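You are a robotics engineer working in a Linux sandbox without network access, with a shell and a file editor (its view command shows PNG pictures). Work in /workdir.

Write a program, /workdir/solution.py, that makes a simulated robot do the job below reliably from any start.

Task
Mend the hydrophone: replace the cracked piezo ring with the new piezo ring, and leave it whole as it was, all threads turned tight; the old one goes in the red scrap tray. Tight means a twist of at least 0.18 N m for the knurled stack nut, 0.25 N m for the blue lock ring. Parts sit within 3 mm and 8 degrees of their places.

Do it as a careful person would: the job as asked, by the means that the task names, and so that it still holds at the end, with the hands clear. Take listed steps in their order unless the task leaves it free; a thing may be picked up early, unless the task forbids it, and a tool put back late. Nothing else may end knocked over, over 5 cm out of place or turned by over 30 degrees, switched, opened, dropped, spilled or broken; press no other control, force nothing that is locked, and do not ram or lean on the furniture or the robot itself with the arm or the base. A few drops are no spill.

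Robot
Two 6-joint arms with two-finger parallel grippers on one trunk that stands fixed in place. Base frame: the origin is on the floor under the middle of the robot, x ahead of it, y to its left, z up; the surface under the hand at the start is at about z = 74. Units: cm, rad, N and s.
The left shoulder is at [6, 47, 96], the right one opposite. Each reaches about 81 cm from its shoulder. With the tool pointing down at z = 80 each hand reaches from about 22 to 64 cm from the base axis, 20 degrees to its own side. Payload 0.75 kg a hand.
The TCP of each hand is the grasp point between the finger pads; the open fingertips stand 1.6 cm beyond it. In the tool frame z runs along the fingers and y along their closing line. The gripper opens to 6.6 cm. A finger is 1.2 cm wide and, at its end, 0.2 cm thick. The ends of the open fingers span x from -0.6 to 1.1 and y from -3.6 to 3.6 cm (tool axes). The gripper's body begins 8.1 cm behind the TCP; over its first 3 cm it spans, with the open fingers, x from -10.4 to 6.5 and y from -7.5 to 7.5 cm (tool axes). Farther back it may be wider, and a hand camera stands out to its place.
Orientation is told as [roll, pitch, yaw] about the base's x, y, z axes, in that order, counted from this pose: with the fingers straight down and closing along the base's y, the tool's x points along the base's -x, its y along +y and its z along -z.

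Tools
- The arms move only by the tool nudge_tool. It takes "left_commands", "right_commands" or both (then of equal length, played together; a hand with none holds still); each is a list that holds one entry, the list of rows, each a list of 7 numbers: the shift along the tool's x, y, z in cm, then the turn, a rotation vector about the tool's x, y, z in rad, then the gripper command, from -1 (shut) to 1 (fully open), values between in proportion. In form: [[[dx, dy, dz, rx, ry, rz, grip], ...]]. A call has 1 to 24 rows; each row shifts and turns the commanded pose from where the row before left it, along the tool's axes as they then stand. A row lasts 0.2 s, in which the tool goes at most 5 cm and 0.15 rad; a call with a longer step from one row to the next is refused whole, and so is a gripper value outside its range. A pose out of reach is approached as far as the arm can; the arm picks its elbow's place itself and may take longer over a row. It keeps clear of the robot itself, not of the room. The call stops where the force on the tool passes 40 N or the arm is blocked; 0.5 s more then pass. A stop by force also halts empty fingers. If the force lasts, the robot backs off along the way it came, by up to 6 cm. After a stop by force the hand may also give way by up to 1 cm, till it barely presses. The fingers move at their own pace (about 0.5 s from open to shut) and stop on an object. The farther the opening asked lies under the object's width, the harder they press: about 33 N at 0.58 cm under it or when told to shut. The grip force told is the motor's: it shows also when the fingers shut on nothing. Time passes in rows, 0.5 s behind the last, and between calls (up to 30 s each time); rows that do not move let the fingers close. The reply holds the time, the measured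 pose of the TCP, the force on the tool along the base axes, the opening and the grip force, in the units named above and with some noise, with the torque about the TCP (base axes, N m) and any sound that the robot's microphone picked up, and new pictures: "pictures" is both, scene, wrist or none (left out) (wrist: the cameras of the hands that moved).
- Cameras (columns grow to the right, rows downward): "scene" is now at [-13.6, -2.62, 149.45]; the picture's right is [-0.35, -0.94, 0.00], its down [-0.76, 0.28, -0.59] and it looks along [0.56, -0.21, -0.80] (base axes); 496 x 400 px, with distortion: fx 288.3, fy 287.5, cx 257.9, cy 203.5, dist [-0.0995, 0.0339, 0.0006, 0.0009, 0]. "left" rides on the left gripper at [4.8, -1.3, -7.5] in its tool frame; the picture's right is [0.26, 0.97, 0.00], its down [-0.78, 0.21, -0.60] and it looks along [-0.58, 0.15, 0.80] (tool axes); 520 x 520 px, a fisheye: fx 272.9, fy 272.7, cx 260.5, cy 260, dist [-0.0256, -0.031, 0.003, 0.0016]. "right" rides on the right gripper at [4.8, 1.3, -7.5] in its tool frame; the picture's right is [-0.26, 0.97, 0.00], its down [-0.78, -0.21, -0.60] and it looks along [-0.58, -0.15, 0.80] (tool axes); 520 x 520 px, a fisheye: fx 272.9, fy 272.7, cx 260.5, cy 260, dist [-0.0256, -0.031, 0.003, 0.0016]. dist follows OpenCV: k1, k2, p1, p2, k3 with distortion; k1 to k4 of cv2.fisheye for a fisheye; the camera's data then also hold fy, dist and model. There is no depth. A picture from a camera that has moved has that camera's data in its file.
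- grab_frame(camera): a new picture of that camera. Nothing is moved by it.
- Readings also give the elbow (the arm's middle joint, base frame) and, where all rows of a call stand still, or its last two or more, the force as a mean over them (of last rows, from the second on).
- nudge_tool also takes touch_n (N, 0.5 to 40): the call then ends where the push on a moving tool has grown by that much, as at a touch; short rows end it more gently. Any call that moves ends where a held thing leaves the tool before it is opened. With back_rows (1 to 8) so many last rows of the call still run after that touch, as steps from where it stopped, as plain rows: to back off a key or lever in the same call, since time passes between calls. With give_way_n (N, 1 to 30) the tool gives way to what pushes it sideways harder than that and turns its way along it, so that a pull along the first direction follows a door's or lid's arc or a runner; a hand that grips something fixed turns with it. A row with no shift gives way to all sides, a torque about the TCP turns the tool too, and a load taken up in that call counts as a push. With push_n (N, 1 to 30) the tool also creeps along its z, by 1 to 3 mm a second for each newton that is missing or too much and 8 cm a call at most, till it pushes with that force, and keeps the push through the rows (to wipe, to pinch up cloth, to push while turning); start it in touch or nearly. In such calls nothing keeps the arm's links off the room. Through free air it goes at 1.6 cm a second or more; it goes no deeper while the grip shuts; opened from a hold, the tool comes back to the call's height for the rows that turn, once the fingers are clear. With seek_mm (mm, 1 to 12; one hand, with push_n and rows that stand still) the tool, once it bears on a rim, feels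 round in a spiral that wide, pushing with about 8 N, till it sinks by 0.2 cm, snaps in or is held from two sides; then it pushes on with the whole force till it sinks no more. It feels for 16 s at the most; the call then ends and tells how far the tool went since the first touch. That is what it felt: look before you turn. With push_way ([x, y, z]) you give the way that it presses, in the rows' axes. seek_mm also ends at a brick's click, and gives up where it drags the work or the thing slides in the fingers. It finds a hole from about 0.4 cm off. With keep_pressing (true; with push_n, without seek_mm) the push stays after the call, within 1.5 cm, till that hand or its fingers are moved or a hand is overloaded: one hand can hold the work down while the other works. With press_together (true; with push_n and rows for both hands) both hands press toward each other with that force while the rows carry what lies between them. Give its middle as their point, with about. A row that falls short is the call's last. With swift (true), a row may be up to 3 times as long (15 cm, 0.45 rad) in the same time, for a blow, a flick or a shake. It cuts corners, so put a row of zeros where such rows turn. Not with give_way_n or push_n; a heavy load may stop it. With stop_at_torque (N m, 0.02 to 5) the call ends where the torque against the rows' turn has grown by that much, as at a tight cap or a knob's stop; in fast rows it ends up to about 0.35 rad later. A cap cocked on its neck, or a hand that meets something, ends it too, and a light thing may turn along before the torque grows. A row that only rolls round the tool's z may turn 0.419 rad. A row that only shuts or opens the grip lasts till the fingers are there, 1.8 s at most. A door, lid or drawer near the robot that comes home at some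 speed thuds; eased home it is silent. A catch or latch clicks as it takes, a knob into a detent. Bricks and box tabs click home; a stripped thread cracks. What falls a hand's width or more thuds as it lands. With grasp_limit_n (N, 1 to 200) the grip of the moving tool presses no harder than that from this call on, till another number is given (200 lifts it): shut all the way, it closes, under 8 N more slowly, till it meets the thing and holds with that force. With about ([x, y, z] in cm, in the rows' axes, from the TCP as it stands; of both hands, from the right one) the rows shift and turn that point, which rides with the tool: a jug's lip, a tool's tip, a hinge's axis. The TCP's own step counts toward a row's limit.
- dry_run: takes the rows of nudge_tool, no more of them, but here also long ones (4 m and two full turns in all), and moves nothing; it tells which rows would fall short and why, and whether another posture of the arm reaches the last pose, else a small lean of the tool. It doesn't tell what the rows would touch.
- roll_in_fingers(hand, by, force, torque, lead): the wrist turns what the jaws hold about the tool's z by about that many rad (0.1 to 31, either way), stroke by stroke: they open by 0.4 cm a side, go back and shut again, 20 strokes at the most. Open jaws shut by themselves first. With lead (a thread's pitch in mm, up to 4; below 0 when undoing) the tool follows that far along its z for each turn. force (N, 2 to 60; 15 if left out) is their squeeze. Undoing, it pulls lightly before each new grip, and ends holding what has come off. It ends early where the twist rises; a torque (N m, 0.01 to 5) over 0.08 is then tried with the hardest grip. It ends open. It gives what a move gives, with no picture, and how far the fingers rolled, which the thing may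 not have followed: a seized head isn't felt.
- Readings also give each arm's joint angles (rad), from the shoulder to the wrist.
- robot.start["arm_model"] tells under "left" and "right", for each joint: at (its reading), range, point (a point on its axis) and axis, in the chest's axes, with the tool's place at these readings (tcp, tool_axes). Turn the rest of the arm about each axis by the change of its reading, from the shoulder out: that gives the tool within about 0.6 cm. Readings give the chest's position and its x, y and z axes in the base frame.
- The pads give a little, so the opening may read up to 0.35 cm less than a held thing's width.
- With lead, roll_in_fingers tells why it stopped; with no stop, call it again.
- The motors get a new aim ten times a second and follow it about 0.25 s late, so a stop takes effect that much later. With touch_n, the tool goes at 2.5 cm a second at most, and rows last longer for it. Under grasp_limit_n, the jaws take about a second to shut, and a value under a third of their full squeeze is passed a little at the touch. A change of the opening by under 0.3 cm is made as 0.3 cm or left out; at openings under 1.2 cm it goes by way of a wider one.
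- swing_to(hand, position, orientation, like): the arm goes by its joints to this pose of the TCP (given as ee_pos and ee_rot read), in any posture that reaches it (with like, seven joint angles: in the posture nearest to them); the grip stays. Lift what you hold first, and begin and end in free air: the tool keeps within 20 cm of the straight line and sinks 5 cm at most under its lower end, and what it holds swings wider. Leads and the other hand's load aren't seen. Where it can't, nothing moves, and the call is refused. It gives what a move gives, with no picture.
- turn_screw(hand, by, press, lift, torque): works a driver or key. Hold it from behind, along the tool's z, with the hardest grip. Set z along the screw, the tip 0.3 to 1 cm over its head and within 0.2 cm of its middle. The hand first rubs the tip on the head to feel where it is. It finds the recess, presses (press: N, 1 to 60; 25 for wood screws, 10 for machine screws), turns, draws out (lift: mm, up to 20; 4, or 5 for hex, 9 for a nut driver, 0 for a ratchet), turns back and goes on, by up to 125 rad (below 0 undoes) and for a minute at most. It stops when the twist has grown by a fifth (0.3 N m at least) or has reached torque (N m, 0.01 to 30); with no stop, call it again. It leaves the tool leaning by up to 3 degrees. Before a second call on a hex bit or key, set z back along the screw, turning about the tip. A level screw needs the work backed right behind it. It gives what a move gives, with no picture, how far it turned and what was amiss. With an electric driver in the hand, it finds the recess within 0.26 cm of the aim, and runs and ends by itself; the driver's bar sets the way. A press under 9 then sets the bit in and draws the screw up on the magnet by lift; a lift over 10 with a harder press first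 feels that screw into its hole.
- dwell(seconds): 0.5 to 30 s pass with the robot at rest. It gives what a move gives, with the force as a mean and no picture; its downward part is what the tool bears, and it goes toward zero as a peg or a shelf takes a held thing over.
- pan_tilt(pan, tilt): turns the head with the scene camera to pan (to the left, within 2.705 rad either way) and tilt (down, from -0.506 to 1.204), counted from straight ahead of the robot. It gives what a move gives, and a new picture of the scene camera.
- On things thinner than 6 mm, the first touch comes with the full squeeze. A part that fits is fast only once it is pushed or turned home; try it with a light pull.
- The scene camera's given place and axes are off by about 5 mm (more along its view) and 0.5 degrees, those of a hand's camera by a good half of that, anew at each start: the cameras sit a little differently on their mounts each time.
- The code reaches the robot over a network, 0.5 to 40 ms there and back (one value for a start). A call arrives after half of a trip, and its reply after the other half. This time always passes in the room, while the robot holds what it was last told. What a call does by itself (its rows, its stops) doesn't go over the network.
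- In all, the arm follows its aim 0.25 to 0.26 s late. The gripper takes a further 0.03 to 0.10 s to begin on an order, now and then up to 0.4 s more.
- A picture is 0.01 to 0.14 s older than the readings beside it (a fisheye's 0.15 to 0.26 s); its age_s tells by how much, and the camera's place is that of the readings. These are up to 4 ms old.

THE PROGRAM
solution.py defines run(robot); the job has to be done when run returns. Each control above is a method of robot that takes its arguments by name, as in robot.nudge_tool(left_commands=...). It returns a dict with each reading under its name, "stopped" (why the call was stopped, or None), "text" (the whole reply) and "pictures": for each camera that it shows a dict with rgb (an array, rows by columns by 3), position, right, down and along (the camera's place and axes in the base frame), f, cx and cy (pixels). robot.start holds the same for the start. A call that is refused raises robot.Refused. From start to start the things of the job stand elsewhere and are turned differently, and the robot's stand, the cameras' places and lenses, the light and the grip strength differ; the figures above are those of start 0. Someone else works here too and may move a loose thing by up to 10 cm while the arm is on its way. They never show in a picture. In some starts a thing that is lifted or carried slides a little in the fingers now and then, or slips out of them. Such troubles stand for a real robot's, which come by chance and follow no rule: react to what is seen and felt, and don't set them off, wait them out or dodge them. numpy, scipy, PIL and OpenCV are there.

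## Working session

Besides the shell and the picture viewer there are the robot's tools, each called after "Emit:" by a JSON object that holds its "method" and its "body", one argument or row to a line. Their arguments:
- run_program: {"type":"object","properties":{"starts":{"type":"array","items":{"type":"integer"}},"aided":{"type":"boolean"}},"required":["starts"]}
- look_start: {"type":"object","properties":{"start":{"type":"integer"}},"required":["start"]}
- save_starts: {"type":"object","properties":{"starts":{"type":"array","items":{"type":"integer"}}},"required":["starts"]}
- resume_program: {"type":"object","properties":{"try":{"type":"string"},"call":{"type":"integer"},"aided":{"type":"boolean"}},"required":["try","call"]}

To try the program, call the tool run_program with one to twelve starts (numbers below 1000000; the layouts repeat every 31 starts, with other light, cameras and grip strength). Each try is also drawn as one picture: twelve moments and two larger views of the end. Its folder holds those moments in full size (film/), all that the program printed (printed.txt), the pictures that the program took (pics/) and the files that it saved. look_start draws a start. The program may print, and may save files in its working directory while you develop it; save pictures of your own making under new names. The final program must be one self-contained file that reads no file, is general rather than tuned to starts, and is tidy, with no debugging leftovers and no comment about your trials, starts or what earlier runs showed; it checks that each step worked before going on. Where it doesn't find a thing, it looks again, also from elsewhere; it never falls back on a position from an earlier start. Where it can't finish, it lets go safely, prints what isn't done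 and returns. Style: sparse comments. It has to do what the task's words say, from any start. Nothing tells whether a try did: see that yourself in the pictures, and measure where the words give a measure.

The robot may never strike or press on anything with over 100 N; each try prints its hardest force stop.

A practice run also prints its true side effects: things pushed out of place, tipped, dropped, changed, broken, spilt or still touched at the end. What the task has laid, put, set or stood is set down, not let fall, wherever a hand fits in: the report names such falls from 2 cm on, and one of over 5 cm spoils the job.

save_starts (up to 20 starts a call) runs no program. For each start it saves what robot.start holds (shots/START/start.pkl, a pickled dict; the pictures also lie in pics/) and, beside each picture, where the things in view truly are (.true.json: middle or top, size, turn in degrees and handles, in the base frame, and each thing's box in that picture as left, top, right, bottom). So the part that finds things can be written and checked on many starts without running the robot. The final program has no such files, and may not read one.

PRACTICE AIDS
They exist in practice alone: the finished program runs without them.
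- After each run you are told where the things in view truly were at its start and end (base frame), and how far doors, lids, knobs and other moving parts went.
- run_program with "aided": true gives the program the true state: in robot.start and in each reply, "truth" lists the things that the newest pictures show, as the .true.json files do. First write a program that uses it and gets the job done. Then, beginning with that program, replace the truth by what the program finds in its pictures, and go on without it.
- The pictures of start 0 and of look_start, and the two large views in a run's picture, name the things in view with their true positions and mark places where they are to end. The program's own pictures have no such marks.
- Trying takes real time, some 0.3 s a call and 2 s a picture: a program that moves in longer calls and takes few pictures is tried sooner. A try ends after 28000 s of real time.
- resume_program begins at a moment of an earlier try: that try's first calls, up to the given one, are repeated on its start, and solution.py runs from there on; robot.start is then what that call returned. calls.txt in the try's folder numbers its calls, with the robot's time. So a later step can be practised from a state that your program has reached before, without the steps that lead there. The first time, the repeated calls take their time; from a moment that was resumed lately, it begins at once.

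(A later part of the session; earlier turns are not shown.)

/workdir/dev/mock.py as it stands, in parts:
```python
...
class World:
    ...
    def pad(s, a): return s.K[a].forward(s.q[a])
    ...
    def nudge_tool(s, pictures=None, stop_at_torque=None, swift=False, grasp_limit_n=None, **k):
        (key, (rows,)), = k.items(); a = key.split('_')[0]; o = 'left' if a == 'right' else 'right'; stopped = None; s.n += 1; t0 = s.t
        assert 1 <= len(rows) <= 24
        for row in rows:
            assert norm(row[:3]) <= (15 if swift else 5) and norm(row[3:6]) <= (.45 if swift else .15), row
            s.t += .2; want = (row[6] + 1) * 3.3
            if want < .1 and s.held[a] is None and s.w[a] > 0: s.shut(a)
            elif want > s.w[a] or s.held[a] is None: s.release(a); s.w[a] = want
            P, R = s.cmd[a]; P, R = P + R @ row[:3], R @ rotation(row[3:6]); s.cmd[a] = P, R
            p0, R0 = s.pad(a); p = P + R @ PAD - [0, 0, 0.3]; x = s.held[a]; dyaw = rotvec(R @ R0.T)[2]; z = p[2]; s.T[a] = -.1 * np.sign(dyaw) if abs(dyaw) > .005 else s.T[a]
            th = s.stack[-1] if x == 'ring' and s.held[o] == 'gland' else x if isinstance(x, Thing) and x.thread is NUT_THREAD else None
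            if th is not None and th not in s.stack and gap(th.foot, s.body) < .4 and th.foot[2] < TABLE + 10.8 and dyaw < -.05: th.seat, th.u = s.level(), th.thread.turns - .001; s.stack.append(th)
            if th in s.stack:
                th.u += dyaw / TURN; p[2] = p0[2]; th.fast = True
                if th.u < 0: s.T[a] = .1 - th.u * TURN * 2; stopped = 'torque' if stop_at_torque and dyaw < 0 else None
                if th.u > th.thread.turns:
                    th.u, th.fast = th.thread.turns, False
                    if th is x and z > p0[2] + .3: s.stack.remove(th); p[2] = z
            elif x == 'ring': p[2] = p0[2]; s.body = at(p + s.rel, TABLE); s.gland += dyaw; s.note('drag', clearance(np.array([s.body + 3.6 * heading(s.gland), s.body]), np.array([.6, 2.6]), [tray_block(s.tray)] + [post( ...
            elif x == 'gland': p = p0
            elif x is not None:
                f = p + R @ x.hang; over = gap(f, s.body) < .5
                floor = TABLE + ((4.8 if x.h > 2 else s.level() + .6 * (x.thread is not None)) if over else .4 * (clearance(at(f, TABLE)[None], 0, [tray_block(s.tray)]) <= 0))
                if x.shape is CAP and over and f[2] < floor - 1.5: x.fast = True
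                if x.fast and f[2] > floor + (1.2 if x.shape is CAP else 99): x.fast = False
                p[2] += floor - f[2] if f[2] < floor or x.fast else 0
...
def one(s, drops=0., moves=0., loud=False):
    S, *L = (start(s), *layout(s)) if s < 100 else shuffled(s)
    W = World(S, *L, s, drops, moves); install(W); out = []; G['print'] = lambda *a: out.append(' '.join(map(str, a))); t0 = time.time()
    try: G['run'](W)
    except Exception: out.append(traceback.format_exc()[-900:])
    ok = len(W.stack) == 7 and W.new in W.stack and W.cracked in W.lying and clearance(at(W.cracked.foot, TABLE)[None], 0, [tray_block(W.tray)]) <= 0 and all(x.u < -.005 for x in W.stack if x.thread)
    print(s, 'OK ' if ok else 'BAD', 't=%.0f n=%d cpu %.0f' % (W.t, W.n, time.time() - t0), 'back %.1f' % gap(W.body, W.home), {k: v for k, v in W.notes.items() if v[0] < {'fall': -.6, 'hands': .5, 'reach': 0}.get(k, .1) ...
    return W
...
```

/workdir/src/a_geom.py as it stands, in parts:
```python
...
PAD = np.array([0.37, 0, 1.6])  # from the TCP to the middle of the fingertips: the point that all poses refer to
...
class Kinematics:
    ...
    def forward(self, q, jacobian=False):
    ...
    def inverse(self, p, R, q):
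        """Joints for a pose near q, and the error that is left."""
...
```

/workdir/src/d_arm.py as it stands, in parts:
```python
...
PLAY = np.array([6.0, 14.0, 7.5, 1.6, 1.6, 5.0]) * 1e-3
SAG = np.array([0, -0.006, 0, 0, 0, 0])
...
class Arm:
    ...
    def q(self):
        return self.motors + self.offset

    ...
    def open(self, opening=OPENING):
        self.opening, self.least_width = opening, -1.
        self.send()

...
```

```bash
cd /workdir && cat src/g_room.py src/h_plan.py src/i_part.py dev/wrap.py dev/g4.py dev/mk.sh dev/sum.sh dev/lib.py
```

```text
# The hand as balls (x, y, z, radius) in the tool's frame; a finger's y counts from its inner face.
FINGER_BALLS = np.array([(0.4, 0.1, 1.2, 0.55), (0.3, 0.3, 0.3, 0.85), (0.2, 0.6, -1, 1.35), (0.1, 1, -2.6, 1.9),
                         (0.2, 1.5, -4.6, 2.4), (0.5, 1.6, -6.3, 2.6)])
BODY_BALLS = np.array([*[(0, y, -9.6, 2.2) for y in (-5.5, -2, 2, 5.5)], (4.4, 0, -8.6, 2.5), (-4.5, 0, -11, 2.6),
                       (-9.2, 0, -11.2, 2.7), (0, 0, -13, 4), (0, 0, -17, 4), (0, 0, -21, 4.5)])


def hand_balls(p, R, opening):
    finger = FINGER_BALLS + [0, opening / 2, 0, 0]
    balls = np.vstack([finger, finger * [1, -1, 1, 1], BODY_BALLS])
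    return np.asarray(p)[..., None, :] + (balls[:, :3] - PAD) @ np.swapaxes(R, -1, -2), balls[:, 3]


# What is in the way is a list of upright blocks: x, y, half length, half width, angle, rounding, top.
def post(xy, radius, top):
    return [xy[0], xy[1], 0, 0, 0, radius, top]


def box(x0, x1, y0, y1, top):
    return [(x0 + x1) / 2, (y0 + y1) / 2, (x1 - x0) / 2, (y1 - y0) / 2, 0, 0, top]


def tray_block(tray):
    return [*tray.middle[:2], *TRAY_HALF, tray.angle, 0, TABLE + TRAY_HEIGHT]


def tray_walls(tray):
    (a, b), top = TRAY_HALF, TABLE + TRAY_HEIGHT
    return [[*(tray.middle + d * heading(tray.angle + turn))[:2], 0.15, length, tray.angle + turn, 0, top]
            for d, length, turn in ((a, b, 0), (b, a, np.pi / 2), (a, b, np.pi), (b, a, -np.pi / 2))]


def body_blocks(foot):
    return [post(foot, 4.2, TABLE + 2.9), post(foot, 2.9, TABLE + 5.6), post(foot, 2.2, TABLE + WHOLE.top)]


def hand_blocks(p, R, opening):
    return [post(c, r, c[2] + r) for c, r in zip(*hand_balls(p, R, opening))]


def surroundings(mat, back=55.):
    """The robot's stand, the kits on either side of the mat, and the leaflet that leans back behind it."""
    return [box(-20, 19.5, -70, 70, TABLE + 10), box(20, 80, mat.right - 40, mat.right - 4.5, TABLE + 5),
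            box(20, 80, mat.left + 3, mat.left + 40, TABLE + 1.6), box(47, 80, mat.left + 5, mat.left + 40, TABLE + 11),
            *[box(max(back, 55) + 2 * i, 99, -70, 70, TABLE + 4 * i + 4) for i in range(7)]]


def clearance(centres, radii, blocks):
    """The least distance from a set of balls (the last axis but one) to the blocks."""
    x, y, length, width, angle, rounding, top = np.array(blocks, float).T
    dx, dy, above = centres[..., :1] - x, centres[..., 1:2] - y, centres[..., 2:] - top
    u = np.abs(dx * np.cos(angle) + dy * np.sin(angle)) - length
    v = np.abs(dy * np.cos(angle) - dx * np.sin(angle)) - width
    side = np.hypot(np.maximum(u, 0), np.maximum(v, 0)) - rounding
    return (np.where(above > 0, np.hypot(np.maximum(side, 0), above), side).min(-1) - radii).min(-1)


LEANS = rad([0, 8, 15, 22, 29, 35])
HOLD_LEAN = rad(44)
CRUISE = TABLE + 15
LOFT = TABLE + 20.5
HAND_OPENING = 4.4
Plan = namedtuple('Plan', 'worker holder station heading route spots margin')


def best_pose(arm, p, lean, blocks, opening=HAND_OPENING, levels=(CRUISE,)):
    """The clearance and the orientation of the roomiest way to stand at p with this lean."""
    swings = rad(np.arange(-45, 46, 7.5) if lean else np.arange(-150, 151, 10))
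    poses = np.array([tool(arm.facing(p) + swing, lean) for swing in swings])
    room = clearance(*hand_balls(p, poses, opening), blocks)
    for i in np.argsort(0.1 * np.abs(swings) - np.minimum(room, 2)):
        if room[i] > 0 and arm.reaches(p, poses[i], *levels):
            return room[i], poses[i]
    return -1., None


def best_poses(arms, points, blocks, opening=HAND_OPENING, leans=LEANS):
    """The arm, and an orientation for each point, to take a thing from one to the next with the same lean."""
    best = (0., None, None)
    for arm in arms:
        for lean in leans:
            if max(gap(p, arm.kin.shoulder) for p in points) < 60 + 21 * np.sin(lean):
                rooms, poses = zip(*[best_pose(arm, p, lean, blocks, opening) for p in points])
                if min(rooms) > 1.2:
                    return arm, poses
                best = max(best, (min(rooms), arm, poses), key=lambda choice: choice[0])
    return best[1:]


def hold_pose(foot, way, back=0.):
    """Where the holder pinches the cable gland, which points at it."""
    R = flipped(way, HOLD_LEAN)
    return foot - 3.3 * heading(way) + 1.25 * UP - back * R[:, 2], R


def drag_route(start, goal, blocks):
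    """The shortest way for the hydrophone, straight or with one bend, that keeps its gland off the blocks."""
    def room(points):
        return clearance(points, 4.2, blocks)

    bends = np.array([(start + goal) / 2 + d * heading(bearing(goal - start) + np.pi / 2) for d in range(-12, 13, 2)])
    need = np.minimum(1., room(start[None]) - 0.1)
    for bend in sorted(bends, key=lambda p: gap(p, start)):
        if room(np.r_[np.linspace(start, bend, 12), np.linspace(bend, goal, 12)]) > need:
            return [start, bend, goal]
    return None


def parking(worker, station, way, mat, blocks, margin):
    """Places for two tall and six small parts that the upright hand can get at, or None."""
    places = np.array([at((x, y), TABLE) for x in np.arange(26, 53, 1.25) for y in np.arange(-46, 30, 1.25)])
    distance = norm((places - worker.kin.shoulder)[:, :2], axis=1)
    places = places[over_mat(mat, places, 2 + margin) & (distance > 33) & (distance < 56)
                    & (unit(places - station + 1e-6) @ heading(way) > -0.6) & (norm(places - station, axis=1) < 26)]
    places = places[clearance(places[:, None], 3, blocks) > margin]
    poses = np.array([tool(worker.facing(station) + swing) for swing in rad(np.arange(-135, 136, 22.5))])
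    balls = hand_balls(places[:, None] + 0.3 * UP, poses, HAND_OPENING)
    room = clearance(*balls, blocks)
    for way_out in np.arange(8) * np.pi / 4:
        free, spots = room, []
        for radius, height, apart in [(2.9, 7.8, 7.), (1.9, 7., 6.)] + [(1.4, 1.4, 4.5 + margin / 2)] * 6:
            usable = np.flatnonzero(free.max(1) > margin)
            if not len(usable):
                break
            spots.append(places[usable[np.argmax(places[usable] @ heading(way_out + 0.2))]])
            free = np.minimum(free, clearance(*balls, [post(spots[-1], radius, TABLE + height)]))
            free = np.where(norm(places - spots[-1], axis=1, keepdims=True) < apart, -1, free)
        else:
            return spots
    return None


def make_plan(arms, mat, foot, tray, ring):
    """Choose the arms' roles, where the hydrophone is worked on, and where its parts are laid out."""
    fixed = surroundings(mat) + [tray_block(tray)]
    loose = [tray_block(tray), post(ring, 1.4, TABLE + 1.4), box(0, mat.front, -70, 70, TABLE + 1)]
    stations = np.array([at((x, y), TABLE) for x in np.arange(32, 50.1, 1.5) for y in np.arange(-34, 24, 1.5)])
    stations = stations[over_mat(mat, stations, 6)]
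    choices = [(gap(station, foot) + max(0, gap(foot, worker.kin.shoulder) - 57), worker, holder, station)
               for worker, holder in (arms, arms[::-1]) for station in stations
               if gap(foot, worker.kin.shoulder) < 67 and 40 < gap(station, worker.kin.shoulder) < 54.5
               and 50 < gap(station, holder.kin.shoulder) < 69]
    for margin in (2., 1.5, 1., 0.6):
        for _, worker, holder, station in sorted(choices, key=lambda choice: choice[0]):
            if clearance(station[None], 4.2, loose) < margin:
                continue
            for way in holder.facing(station) + rad([36, -36]):
                hand = [hold_pose(station, way + turn, back) for turn in (-0.1, 0.1) for back in (0, 4)]
                if min(clearance(*hand_balls(p, R, 3.3), fixed) for p, R in hand) < margin / 2:
                    continue
                if not all(holder.reaches(p, R) for p, R in hand):
                    continue
                blocks = fixed + body_blocks(station) + [loose[1]] + hand_blocks(*hold_pose(station, way), 1.2)
                spots = parking(worker, station, way, mat, blocks, margin)
                route = spots and drag_route(foot, station, loose)
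                if route and best_poses(arms, [ring + 0.4 * UP], surroundings(mat, ring[0] + 3) + [loose[0]]
                                        + body_blocks(station))[0]:
                    return Plan(worker, holder, station, way, route, spots, margin)
    raise Trouble('there is no room to work on the hydrophone')


STUD_TOP = 10.9
CAP_TOP = 11.8
# The level at which it is gripped when tight, pitch, turns, the widths that the jaws read on it, least twist in N m.
Thread = namedtuple('Thread', 'level pitch turns widths twist')
NUT_THREAD = Thread(10.45, 0.1, 6., (2.2, 2.58), 0.18)
RING_THREAD = Thread(4.6, 0.2, 3., (5.3, 5.9), 0.25)
CAP = Shape([(1.84, 0, 0, 6.52)], [(1.84, 0), (1.84, 6.52), (1.51, 7.)], [(1.84, 0, 6.52)], 7.)
CAGE = Shape([(2.117, 1.9, 5.9, 7.8)], [(2.117, 7.8), (1.898, 7.8)], [(2.117, 5.9, 7.8)], 7.8)


def disc(radius, height):
    rims = [(radius, height), (radius, 0), (0.31, height)]
    return Shape([(radius, 0.31, 0, height)], rims, [(radius, 0, height)], height)


def flange(stack):
    """The top of the body, which the discs of this stack hide in part."""
    level = stack[-1].seat + stack[-1].height if stack else 5.5
    return Shape([(2.44, 0, 0, 4.8), (1.45, 0, 4.8, level)], [(2.44, 4.8)], [], 4.8)


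class Part:
    """Its seat is its height on the hydrophone; the fingertips take it at depth under its top and read width."""

    def __init__(self, name, shape, seat, depth, width, force=200, thread=None):
        self.name, self.shape, self.seat, self.width = name, shape, seat, width
        self.force, self.thread, self.height, self.opening = force, thread, shape.top, width + 1.7
        self.grip = (shape.top - depth) * UP
        self.radius, self.skirt = (2.9, 0.6) if shape is CAGE else (shape.solids[0][0], 0.)
        self.foot = self.spot = self.hang = self.lost = None
        self.undone, self.askew = 0., False

    def block(self):
        return post(self.foot, self.radius, TABLE + self.height)


def piezo(name, seat):
    return Part(name, disc(1.418, 1.4), seat, 0.95, 2.7, 20)


def hydrophone():
    """What sits on the body, from the bottom up. The blue lock ring comes off with the cage."""
    return [piezo('lower piezo ring', 5.5), Part('brass electrode', disc(1.385, 0.8), 6.9, 0.5, 2.7),
            piezo('upper piezo ring', 7.7), Part('green insulator', disc(1.4, 1.), 9.1, 0.65, 2.7),
            Part('stack nut', disc(1.27, 0.9), 10.1, 0.55, 2.45, thread=NUT_THREAD),
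            Part('black cap', CAP, 4.8, 2., 3.55), Part('yellow cage', CAGE, 4.8, 1.3, 4.15, thread=RING_THREAD)]


import pickle, time, traceback, sys, os, io
np.set_printoptions(precision=2, suppress=True, linewidth=220)
T0 = time.time()
DBG = open('dbg.txt', 'w')
def dbg(*a): __import__('builtins').print(*a, file=DBG, flush=True)
class Logged:
    def __init__(s, robot, base=0):
        s._r = robot; s.start = robot.start; s.Refused = robot.Refused; s.log = [('start', {}, robot.start)]; s.base = base; s.truth = {}
    @property
    def n(s): return s.base + len(s.log) - 1
    def __getattr__(s, name):
        f = getattr(s._r, name)
        def g(**kw):
            t0 = time.time(); r = f(**kw); r['wall'] = time.time() - t0; s.log.append((name, kw, r)); s.truth.update(truths(r))
            if r.get('stopped') or r.get('heard'): dbg('   !! #%d' % s.n, str(r.get('stopped')).replace('; the commanded pose is now the measured one', ''), r.get('heard'))
            return r
        return g
    def save(s): pickle.dump(s.log, open('log.pkl', 'wb'))
def truths(r): return {t['name'] + ('*' if t['name'] == 'piezo ring' and t['centre'][2] > 78 else ''): t for t in r.get('truth', []) if 'centre' in t}
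def tr(r, *keys):
    return '; '.join('%s %s y%d t%d' % (n.split()[-1] if 'piezo' not in n else n[:7], t['centre'], t['yaw'], t['tilt']) for n, t in truths(r).items() if any(k in n for k in keys or ('hydrophone b', 'hydrophone c', 'lock', 'cage', 'nut', 'insul', 'electr', 'piezo r')))
def show(a, tag=''):
    dbg('  ', tag, '#%d' % a.link.robot.n, a.side[0], a.p, 'yaw %.0f' % np.degrees(bearing(-a.R[:, 0])), 'F', a.reading('wrist_force'), 'T', a.reading('ft_torque'), 'w', a.width)
VIEWS = []; FITS = []; JOB = []
def hook(owner, name, after):
    f = owner[name] if isinstance(owner, dict) else getattr(owner, name)
    def g(*a, **k):
        r = f(*a, **k); after(r, *a, **k); return r
    if isinstance(owner, dict): owner[name] = g
    else: setattr(owner, name, g)
def _fit(r, view, shape, foot, *a):
    if r is None: r = Fit(foot, UP, 0.)
    FITS.append((copy(view), shape, r, getattr(view, 'n', JOB[0].link.robot.n)))
    dbg('     fit #%d' % FITS[-1][3], 'h%.1f' % shape.top, r.foot, 'tilt', np.degrees(r.axis[:2]).round(1), 's %.2f' % r.score)
def _look(v, a): v.n = a.link.robot.n; v.side = a.side; VIEWS.append(v); v.truth = truths(a.link.reply)
hook(globals(), 'locate', _fit); hook(Arm, 'look', _look)
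hook(globals(), 'fit_mount', lambda r, a, v: dbg('   mount %.2f' % r, a.eye))
hook(globals(), 'fit_joints', lambda r, a: dbg('   joints', a.side, r[0], r[1].round(1), np.degrees(a.offset)))
hook(globals(), 'find_gland', lambda r, *a: dbg('   gland', r and round(np.degrees(r)), tr(JOB[0].link.reply, 'body')))
hook(globals(), 'find_tray', lambda r, *a: dbg('   tray', r, tr(JOB[0].link.reply, 'tray')))
hook(globals(), 'find_strays', lambda r, *a: dbg('   strays', *r[:4]))
hook(globals(), 'make_plan', lambda r, *a: dbg('   plan', r.worker.side, r.station, round(np.degrees(r.heading)), r.margin, 'via', r.route[1], 'spots', *[p[:2] for p in r.spots]))
_print = print
def print(*a, **k):
    _print(*a, **k)
    if not k: dbg('PRINT', *a)
hook(Arm, 'grip', lambda r, a, *k: show(a, 'grip' if r else 'GRIP FAILED'))
class Pk(pickle.Pickler):
    def persistent_id(s, o):
        if isinstance(o, Link): return 'link'
        for n in ('CAP', 'CAGE', 'NUT_THREAD', 'RING_THREAD'):
            if o is globals()[n]: return n
        if type(o) in (Shape, Mat, Tray, Plan): return (type(o).__name__, *o)
        if type(o) in (Arm, Part, Kinematics, Job): return None
    def reducer_override(s, o):
        if type(o) in (Arm, Part, Kinematics, Job): return (dict, ((('__class', type(o).__name__), ('__dict', o.__dict__)),))
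        return NotImplemented
def thaw(o, seen):
    if id(o) in seen: return seen[id(o)]
    if isinstance(o, dict) and '__class' in o:
        x = seen[id(o)] = object.__new__(globals()[o['__class']]); x.__dict__.update({k: thaw(v, seen) for k, v in o['__dict'].items()}); return x
    if type(o) is tuple: return tuple(thaw(v, seen) for v in o)
    if type(o) is list: return [thaw(v, seen) for v in o]
    if isinstance(o, Plan): return Plan(*[thaw(v, seen) for v in o])
    return o
def checkpoint(job, name):
    r = job.link.robot; job.t = job.link.reply['t']; job.n = r.n; job.step = name; [a.motors for a in job.arms]
    Pk(open('ck_%d.pkl' % r.n, 'wb')).dump(job); dbg('== %s done #%d t=%.0f real %.0f calls %.0f' % (name, r.n, job.t, time.time() - T0, sum(x[2].get('wall', 0) for x in r.log)), tr({'truth': list(r.truth.values())}, 'body'))
def begin(robot):
    if robot.start['t'] == 0:
        JOB.append(Job(Logged(robot))); return JOB[0]
    import glob
    for f in sorted(glob.glob('/workdir/runs/*/ck_*.pkl'), key=os.path.getmtime)[::-1]:
        link = Link(Logged(robot)); u = pickle.Unpickler(open(f, 'rb'))
        u.persistent_load = lambda i: link if i == 'link' else globals()[i] if isinstance(i, str) else globals()[i[0]](*i[1:])
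        job = thaw(u.load(), {})
        if abs(job.t - robot.start['t']) < 0.3 and all(norm(a.kin.forward(a.solved[1])[0] - a.read_pose()[0]) < 0.3 for a in job.arms):
            link.robot.base = job.n; dbg('resumed', f, job.step); JOB.append(job); return job
    raise Exception('no checkpoint')
def finish(job):
    job.link.robot.save()
    light = lambda v: {k: x for k, x in v.__dict__.items() if k != 'image'}
    pickle.dump(([light(v) for v in VIEWS], [(light(v), tuple(s), tuple(f), n) for v, s, f, n in FITS]), open('views.pkl', 'wb'))
def steps(robot, table, first=id):
    job = begin(robot); first(job); names = [n for n, _ in table]; t0 = time.time()
    try:
        for name, f in table[names.index(job.step) + 1 if hasattr(job, 'step') else 0:]:
            f(job); checkpoint(job, name)
    except Exception:
        dbg(traceback.format_exc()); print(traceback.format_exc()[-200:]); checkpoint(job, getattr(job, 'step', None))
    finally:
        finish(job); dbg('real %.0f s' % (time.time() - t0))
KEY = {'new piezo ring': 'piezo ring', 'lower piezo ring': 'piezo', 'upper piezo ring': 'piezo', 'brass electrode': 'electr', 'green insulator': 'insul', 'stack nut': 'stack nut', 'black cap': 'phone cap', 'yellow cage': 'cage'}
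def tru(j, *k): return tr(j.link.reply, *k)
def near(j, part, a):
    return tr({'truth': [t for t in j.link.reply.get('truth', []) if gap(t.get('centre', (0, 0)), a.p) < 3 and KEY[part.name] in t['name'] and abs(t['centre'][2] - a.p[2] + part.grip[2] - part.height / 2) < 1 + part.skirt * 5]})
def body(j): return tru(j, 'hydrophone b')[5:]
hook(Assembly, 'line_up', lambda r, j, part, *a: dbg('   lined up', part.name, r[0], 'hang', part.hang, 'tilt', np.degrees(rotvec(r[1] @ j.worker.R.T)).round(1), near(j, part, j.worker)))
hook(Assembly, 'find_cracked', lambda r, j: dbg('   cracked', r.name, tru(j, 'cracked')))
def _shift(r, a, p, *k, **o):
    j = JOB[0]; h = j.held; dbg('     shift #%d' % a.link.robot.n, 'to', p, 'off', a.p - p, 'F', a.reading('wrist_force'), h and near(j, h[1], a), body(j)[-7:])
hook(Arm, 'shift', _shift)
hook(Assembly, 'wiggle', lambda r, j, p, *k: dbg('     WIGGLE #%d' % j.link.robot.n, 'off', j.worker.p - p, 'F', j.worker.reading('wrist_force'), near(j, j.held[1], j.worker), body(j)[-7:]))
hook(Assembly, 'comes_up', lambda r, j, pull: dbg('     comes_up', pull, r))
hook(Assembly, 'lower', lambda r, j, part, *k: dbg('   lowered', part.name, 'to %.2f' % r))
hook(Arm, 'settle', lambda r, a, p, *k, **o: dbg('     settle #%d' % a.link.robot.n, r, a.p - p, 'bias', a.bias))
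hook(Turning, 'turn', lambda r, j, part, way, **o: dbg('     turn #%d' % j.link.robot.n, 'u %.2f' % part.undone, 'yaw %.2f' % j.yaw, r, j.worker.p, 'Tz', j.worker.twist, 'Fz', j.worker.push, j.worker.width, tru(j, 'stack nut' if part.thread is NUT_THREAD else 'lock'), body(j)))
hook(Turning, 'twist', lambda r, j, part: dbg('   TWIST', part.name, r, 'u %.2f' % part.undone, 'idle %.2f' % np.median(j.idle_twists)))
def _lay(r, j, spot, R): dbg('   laid', j.lying[-1].name, j.lying[-1].foot)
hook(Handling, 'lay', _lay)
def name(j):
    j.cracked = j.attempt(j.find_cracked); j.new.seat = j.cracked.seat
def off(i): return lambda j: (j.cracked is None or i >= j.parts.index(j.cracked)) and j.attempt(j.take_off, j.parts[i])
def on(i): return lambda j: i >= j.parts.index(j.cracked) and j.attempt(j.put_on, j.new if j.parts[i] is j.cracked else j.parts[i])
TABLE_ = [('setup', lambda j: j.attempt(j.set_up)), ('off6', off(6)), ('off5', off(5)), ('name', name)]
TABLE_ += [('off%d' % i, off(i)) for i in range(4, -1, -1)] + [('on%d' % i, on(i)) for i in range(7)]
TABLE_ += [('unhold', lambda j: j.attempt(j.unhold)), ('scrap', lambda j: j.attempt(j.scrap, j.cracked)), ('back', lambda j: j.attempt(j.put_back)), ('home', Job.withdraw)]
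def run(robot):
    dbg(time.ctime()); steps(robot, TABLE_); dbg(time.ctime())
#!/bin/bash
cd /workdir; if [ -n "$1" ]; then cat src/*.py dev/wrap.py dev/$1.py > solution.py; else cat src/*.py > solution.py; fi; python -c "exec(open('/workdir/solution.py').read().replace(\"open('dbg.txt', 'w')\",'None'))" && wc -l solution.py
#!/bin/bash
for d in /workdir/runs/$1*; do echo "#### $(basename $d)"; grep -h "^==\|PRINT\|!!\|WIGGLE\|TWIST\|cracked\|plan\|FAILED\|lowered\|Error\|UTC\| 2026$" $d/dbg.txt | grep -v "torque grew\|lined\|laid\|shift" | sed 's/ calls [0-9]*//; s/ body \[/ [/' | cut -c1-${2:-170}; done
import sys, pickle, glob, json, os
sys.path.insert(0,'/workdir/dev')
for f in sorted(glob.glob('/workdir/src/*.py')): exec(compile(open(f).read(), f, 'exec'))
from plot import grid, scatter
np.set_printoptions(precision=3, suppress=True, linewidth=200)
def load(run): return pickle.load(open(f'/workdir/runs/{run}/log.pkl','rb'))
def start(s): return pickle.load(open(f'/workdir/shots/{s}/start.pkl','rb'))
def readpose(r,side): return np.array(r[side+'_ee_pos'],float), Rotation.from_euler('xyz', r[side+'_ee_rot']).as_matrix() @ DOWN
def shots(run):
    last=None
    for i,(n,k,r) in enumerate(load(run)):
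        if 'left_ee_pos' in r: last=r
        for c,p in r.get('pictures',{}).items():
            if c!='scene': yield i,c,p,last,r,n
def crop(v,uv,marks=(),size=400,pad=25,gamma=.7):
    lo=np.maximum(uv.min(0)-pad,0); hi=uv.max(0)+pad; s=int(min(max(hi-lo),v.rgb.shape[0])); c=(lo+hi)/2; o=np.clip((c-s/2).astype(int),0,np.array(v.rgb.shape[1::-1])-s)
    im=(255*(v.rgb[o[1]:o[1]+s,o[0]:o[0]+s,::-1]/255.)**gamma).astype(np.uint8); k=size/s
    im=cv2.resize(im,(size,size),interpolation=cv2.INTER_CUBIC)
    for pts,col in marks:
        for q in pts: cv2.circle(im,tuple((((q-o+.5)*k-.5)*16).astype(int).tolist()),16,col,-1,cv2.LINE_AA,4)
    return im
MOUNT0={'right':(np.array([4.82,1.26,-7.41]),rotation([-0.448,-0.583,1.759])),'left':(np.array([4.8,-1.3,-7.37]),rotation([-0.544,-0.419,1.265]))}
OFF1={'left':rad([-1.0, 0.233, 0.096, 2.776, -0.297, -2.022]),'right':rad([0.065, 0.422, -0.251, 0.06, -0.443, 0.433])}
def joints(K,r,side): p,R=readpose(r,side); return K.inverse(p+R@PAD,R,np.array(r[side+'_joint angles'])[K.used])[0]
def posed(K,pic,r,side,off,m=np.zeros(6)):
    v=View(pic); v.q=joints(K,r,side); P,R=K.forward(v.q+off); v.p=P+R@(MOUNT0[side][0]+m[:3]); v.R=R@MOUNT0[side][1]@rotation(m[3:]); v.hand=(P,R,r[side+'_grip_width']); return v
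def truths(r): return {t['name']:t for t in r.get('truth',[]) if 'centre' in t}
def draw(v,shape,f,size=400,text='',pad=14):
    P,T=outline(shape,f.foot,f.axis,v); uv=v.project(P@upright(f.axis).T+f.foot) if len(P) else v.project(f.foot)[None]
    im=crop(v,uv,[(uv,(0,0,255))],size,pad); cv2.putText(im,text+' %.2f'%f.score,(2,14),0,.5,(0,0,0),3); cv2.putText(im,text+' %.2f'%f.score,(2,14),0,.5,(0,255,255)); return im
```

```bash
cd /workdir && python - <<'E'
s=open('dev/mock.py').read()
s=s.replace("p0, R0 = s.pad(a); p = P + R @ PAD - [0, 0, 0.3]; x = s.held[a];",
"p0, R0 = s.pad(a); qc = s.K[a].inverse(P + R @ PAD, R, s.q[a])[0] - SAG; p, R = s.K[a].forward(np.clip(s.q[a], qc - PLAY, qc + PLAY)); x = s.held[a];")
open('dev/mock.py','w').write(s)
E
cd dev && (timeout 500 python mock.py "range(0,10)" > /tmp/m1.txt & timeout 500 python mock.py "range(10,20)" > /tmp/m2.txt; wait); cut -c1-420 /tmp/m1.txt /tmp/m2.txt
```

```text
0 BAD t=372 n=230 cpu 12 back 16.6 {} Trying again: the stack nut does not come off. Trying again: the stack nut does not come off. Trying again: the stack nut does not come off. Trying again: the stack nut does not come off. Stopped: the stack nut does not come off. Not done: the new piezo ring is not fitted; the hydrophone is not closed and tight; the cracked ring is not in the scrap tray.
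1 BAD t=384 n=236 cpu 9 back 1.7 {} Trying again: the stack nut does not come off. Trying again: the stack nut does not come off. Trying again: the stack nut does not come off. Trying again: the stack nut does not come off. Stopped: the stack nut does not come off. Not done: the new piezo ring is not fitted; the hydrophone is not closed and tight; the cracked ring is not in the scrap tray.
2 BAD t=369 n=229 cpu 9 back 4.9 {} Trying again: the stack nut does not come off. Trying again: the stack nut does not come off. Trying again: the stack nut does not come off. Trying again: the stack nut does not come off. Stopped: the stack nut does not come off. Not done: the new piezo ring is not fitted; the hydrophone is not closed and tight; the cracked ring is not in the scrap tray.
3 BAD t=374 n=230 cpu 9 back 9.4 {'room': (-2.42, 66)} Trying again: the stack nut does not come off. Trying again: the stack nut does not come off. Trying again: the stack nut does not come off. Trying again: the stack nut does not come off. Stopped: the stack nut does not come off. Not done: the new piezo ring is not fitted; the hydrophone is not closed and tight; the cracked ring is not in the scrap tray.
4 BAD t=387 n=240 cpu 10 back 12.3 {} Trying again: the stack nut does not come off. Trying again: the stack nut does not come off. Trying again: the stack nut does not come off. Trying again: the stack nut does not come off. Stopped: the stack nut does not come off. Not done: the new piezo ring is not fitted; the hydrophone is not closed and tight; the cracked ring is not in the scrap tray.
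5 BAD t=390 n=239 cpu 11 back 5.7 {} Trying again: the stack nut does not come off. Trying again: the stack nut does not come off. Trying again: the stack nut does not come off. Trying again: the stack nut does not come off. Stopped: the stack nut does not come off. Not done: the new piezo ring is not fitted; the hydrophone is not closed and tight; the cracked ring is not in the scrap tray.
6 BAD t=373 n=230 cpu 22 back 13.7 {} Trying again: the stack nut does not come off. Trying again: the stack nut does not come off. Trying again: the stack nut does not come off. Trying again: the stack nut does not come off. Stopped: the stack nut does not come off. Not done: the new piezo ring is not fitted; the hydrophone is not closed and tight; the cracked ring is not in the scrap tray.
7 BAD t=404 n=248 cpu 13 back 15.7 {} Trying again: the stack nut does not come off. Trying again: the stack nut does not come off. Trying again: the stack nut does not come off. Trying again: the stack nut does not come off. Stopped: the stack nut does not come off. Not done: the new piezo ring is not fitted; the hydrophone is not closed and tight; the cracked ring is not in the scrap tray.
8 BAD t=370 n=229 cpu 8 back 7.8 {} Trying again: the stack nut does not come off. Trying again: the stack nut does not come off. Trying again: the stack nut does not come off. Trying again: the stack nut does not come off. Stopped: the stack nut does not come off. Not done: the new piezo ring is not fitted; the hydrophone is not closed and tight; the cracked ring is not in the scrap tray.
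9 BAD t=371 n=229 cpu 8 back 11.6 {} Trying again: the stack nut does not come off. Trying again: the stack nut does not come off. Trying again: the stack nut does not come off. Trying again: the stack nut does not come off. Stopped: the stack nut does not come off. Not done: the new piezo ring is not fitted; the hydrophone is not closed and tight; the cracked ring is not in the scrap tray.
10 BAD t=371 n=231 cpu 10 back 13.9 {} Trying again: the stack nut does not come off. Trying again: the stack nut does not come off. Trying again: the stack nut does not come off. Trying again: the stack nut does not come off. Stopped: the stack nut does not come off. Not done: the new piezo ring is not fitted; the hydrophone is not closed and tight; the cracked ring is not in the scrap tray.
11 BAD t=345 n=217 cpu 8 back 3.6 {} Trying again: the stack nut does not come off. Trying again: the stack nut does not come off. Trying again: the stack nut does not come off. Trying again: the stack nut does not come off. Stopped: the stack nut does not come off. Not done: the new piezo ring is not fitted; the hydrophone is not closed and tight; the cracked ring is not in the scrap tray.
12 BAD t=368 n=229 cpu 8 back 0.8 {'room': (-0.07, 65)} Trying again: the stack nut does not come off. Trying again: the stack nut does not come off. Trying again: the stack nut does not come off. Trying again: the stack nut does not come off. Stopped: the stack nut does not come off. Not done: the new piezo ring is not fitted; the hydrophone is not closed and tight; the cracked ring is not in the scrap tray.
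13 BAD t=354 n=217 cpu 10 back 7.4 {} Trying again: the stack nut does not come off. Trying again: the stack nut does not come off. Trying again: the stack nut does not come off. Trying again: the stack nut does not come off. Stopped: the stack nut does not come off. Not done: the new piezo ring is not fitted; the hydrophone is not closed and tight; the cracked ring is not in the scrap tray.
14 BAD t=355 n=219 cpu 9 back 0.0 {} Trying again: the stack nut does not come off. Trying again: the stack nut does not come off. Trying again: the stack nut does not come off. Trying again: the stack nut does not come off. Stopped: the stack nut does not come off. Not done: the new piezo ring is not fitted; the hydrophone is not closed and tight; the cracked ring is not in the scrap tray.
15 BAD t=341 n=217 cpu 11 back 2.7 {} Trying again: the stack nut does not come off. Trying again: the stack nut does not come off. Trying again: the stack nut does not come off. Trying again: the stack nut does not come off. Stopped: the stack nut does not come off. Not done: the new piezo ring is not fitted; the hydrophone is not closed and tight; the cracked ring is not in the scrap tray.
16 BAD t=384 n=231 cpu 10 back 11.3 {} Trying again: the stack nut does not come off. Trying again: the stack nut does not come off. Trying again: the stack nut does not come off. Trying again: the stack nut does not come off. Stopped: the stack nut does not come off. Not done: the new piezo ring is not fitted; the hydrophone is not closed and tight; the cracked ring is not in the scrap tray.
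17 BAD t=372 n=228 cpu 9 back 11.6 {} Trying again: the stack nut does not come off. Trying again: the stack nut does not come off. Trying again: the stack nut does not come off. Trying again: the stack nut does not come off. Stopped: the stack nut does not come off. Not done: the new piezo ring is not fitted; the hydrophone is not closed and tight; the cracked ring is not in the scrap tray.
18 BAD t=373 n=229 cpu 10 back 10.0 {} Trying again: the stack nut does not come off. Trying again: the stack nut does not come off. Trying again: the stack nut does not come off. Trying again: the stack nut does not come off. Stopped: the stack nut does not come off. Not done: the new piezo ring is not fitted; the hydrophone is not closed and tight; the cracked ring is not in the scrap tray.
19 BAD t=377 n=230 cpu 9 back 14.8 {} Trying again: the stack nut does not come off. Trying again: the stack nut does not come off. Trying again: the stack nut does not come off. Trying again: the stack nut does not come off. Stopped: the stack nut does not come off. Not done: the new piezo ring is not fitted; the hydrophone is not closed and tight; the cracked ring is not in the scrap tray.
```

```bash
cd /workdir && python - <<'E'
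s=open('dev/mock.py').read()
s=s.replace("""                if th.u > th.thread.turns:
                    th.u, th.fast = th.thread.turns, False
                    if th is x and z > p0[2] + .3:""","""                if th.u > th.thread.turns - .02:
                    th.u, th.fast = min(th.u, th.thread.turns), False
                    if th is x and z > p0[2] + .2:""")
s=s.replace("*[o for o in out if 'mended' not in o], flush=True)","*[o.replace('Trying again', 'TA') for i, o in enumerate(out) if 'mended' not in o and 'Not done' not in o and o not in out[:i]], flush=True)")
open('dev/mock.py','w').write(s)
E
cat > dev/mm.sh <<'E'
#!/bin/bash
# mm.sh from to [drops] [moves]
cd /workdir/dev; export OMP_NUM_THREADS=1 OPENBLAS_NUM_THREADS=1
(timeout 560 python mock.py "range($1,$2,2)" $3 $4 > /tmp/m1.txt & timeout 560 python mock.py "range($1+1,$2,2)" $3 $4 > /tmp/m2.txt; wait); cat /tmp/m1.txt /tmp/m2.txt | cut -c1-${W:-330}
E
chmod +x dev/mm.sh; dev/mm.sh 0 6
```

```text
0 OK  t=743 n=452 cpu 18 back 0.0 {'parts': (0.03, 422), 'load': (-0.31, 309)}
2 OK  t=735 n=450 cpu 17 back 0.0 {'load': (-0.3, 308)}
4 OK  t=746 n=457 cpu 22 back 0.0 {'load': (-0.3, 319)}
1 OK  t=663 n=395 cpu 16 back 1.7 {'load': (-0.32, 264)}
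3 OK  t=652 n=396 cpu 13 back 0.0 {'room': (-2.42, 66), 'parts': (-0.6, 370), 'load': (-0.31, 258)}
5 BAD t=577 n=338 cpu 12 back 5.7 {} TA: the right hand cannot reach [39.7 -0.4 93.5]. Stopped: the right hand cannot reach [39.7 -0.4 93.5].
```

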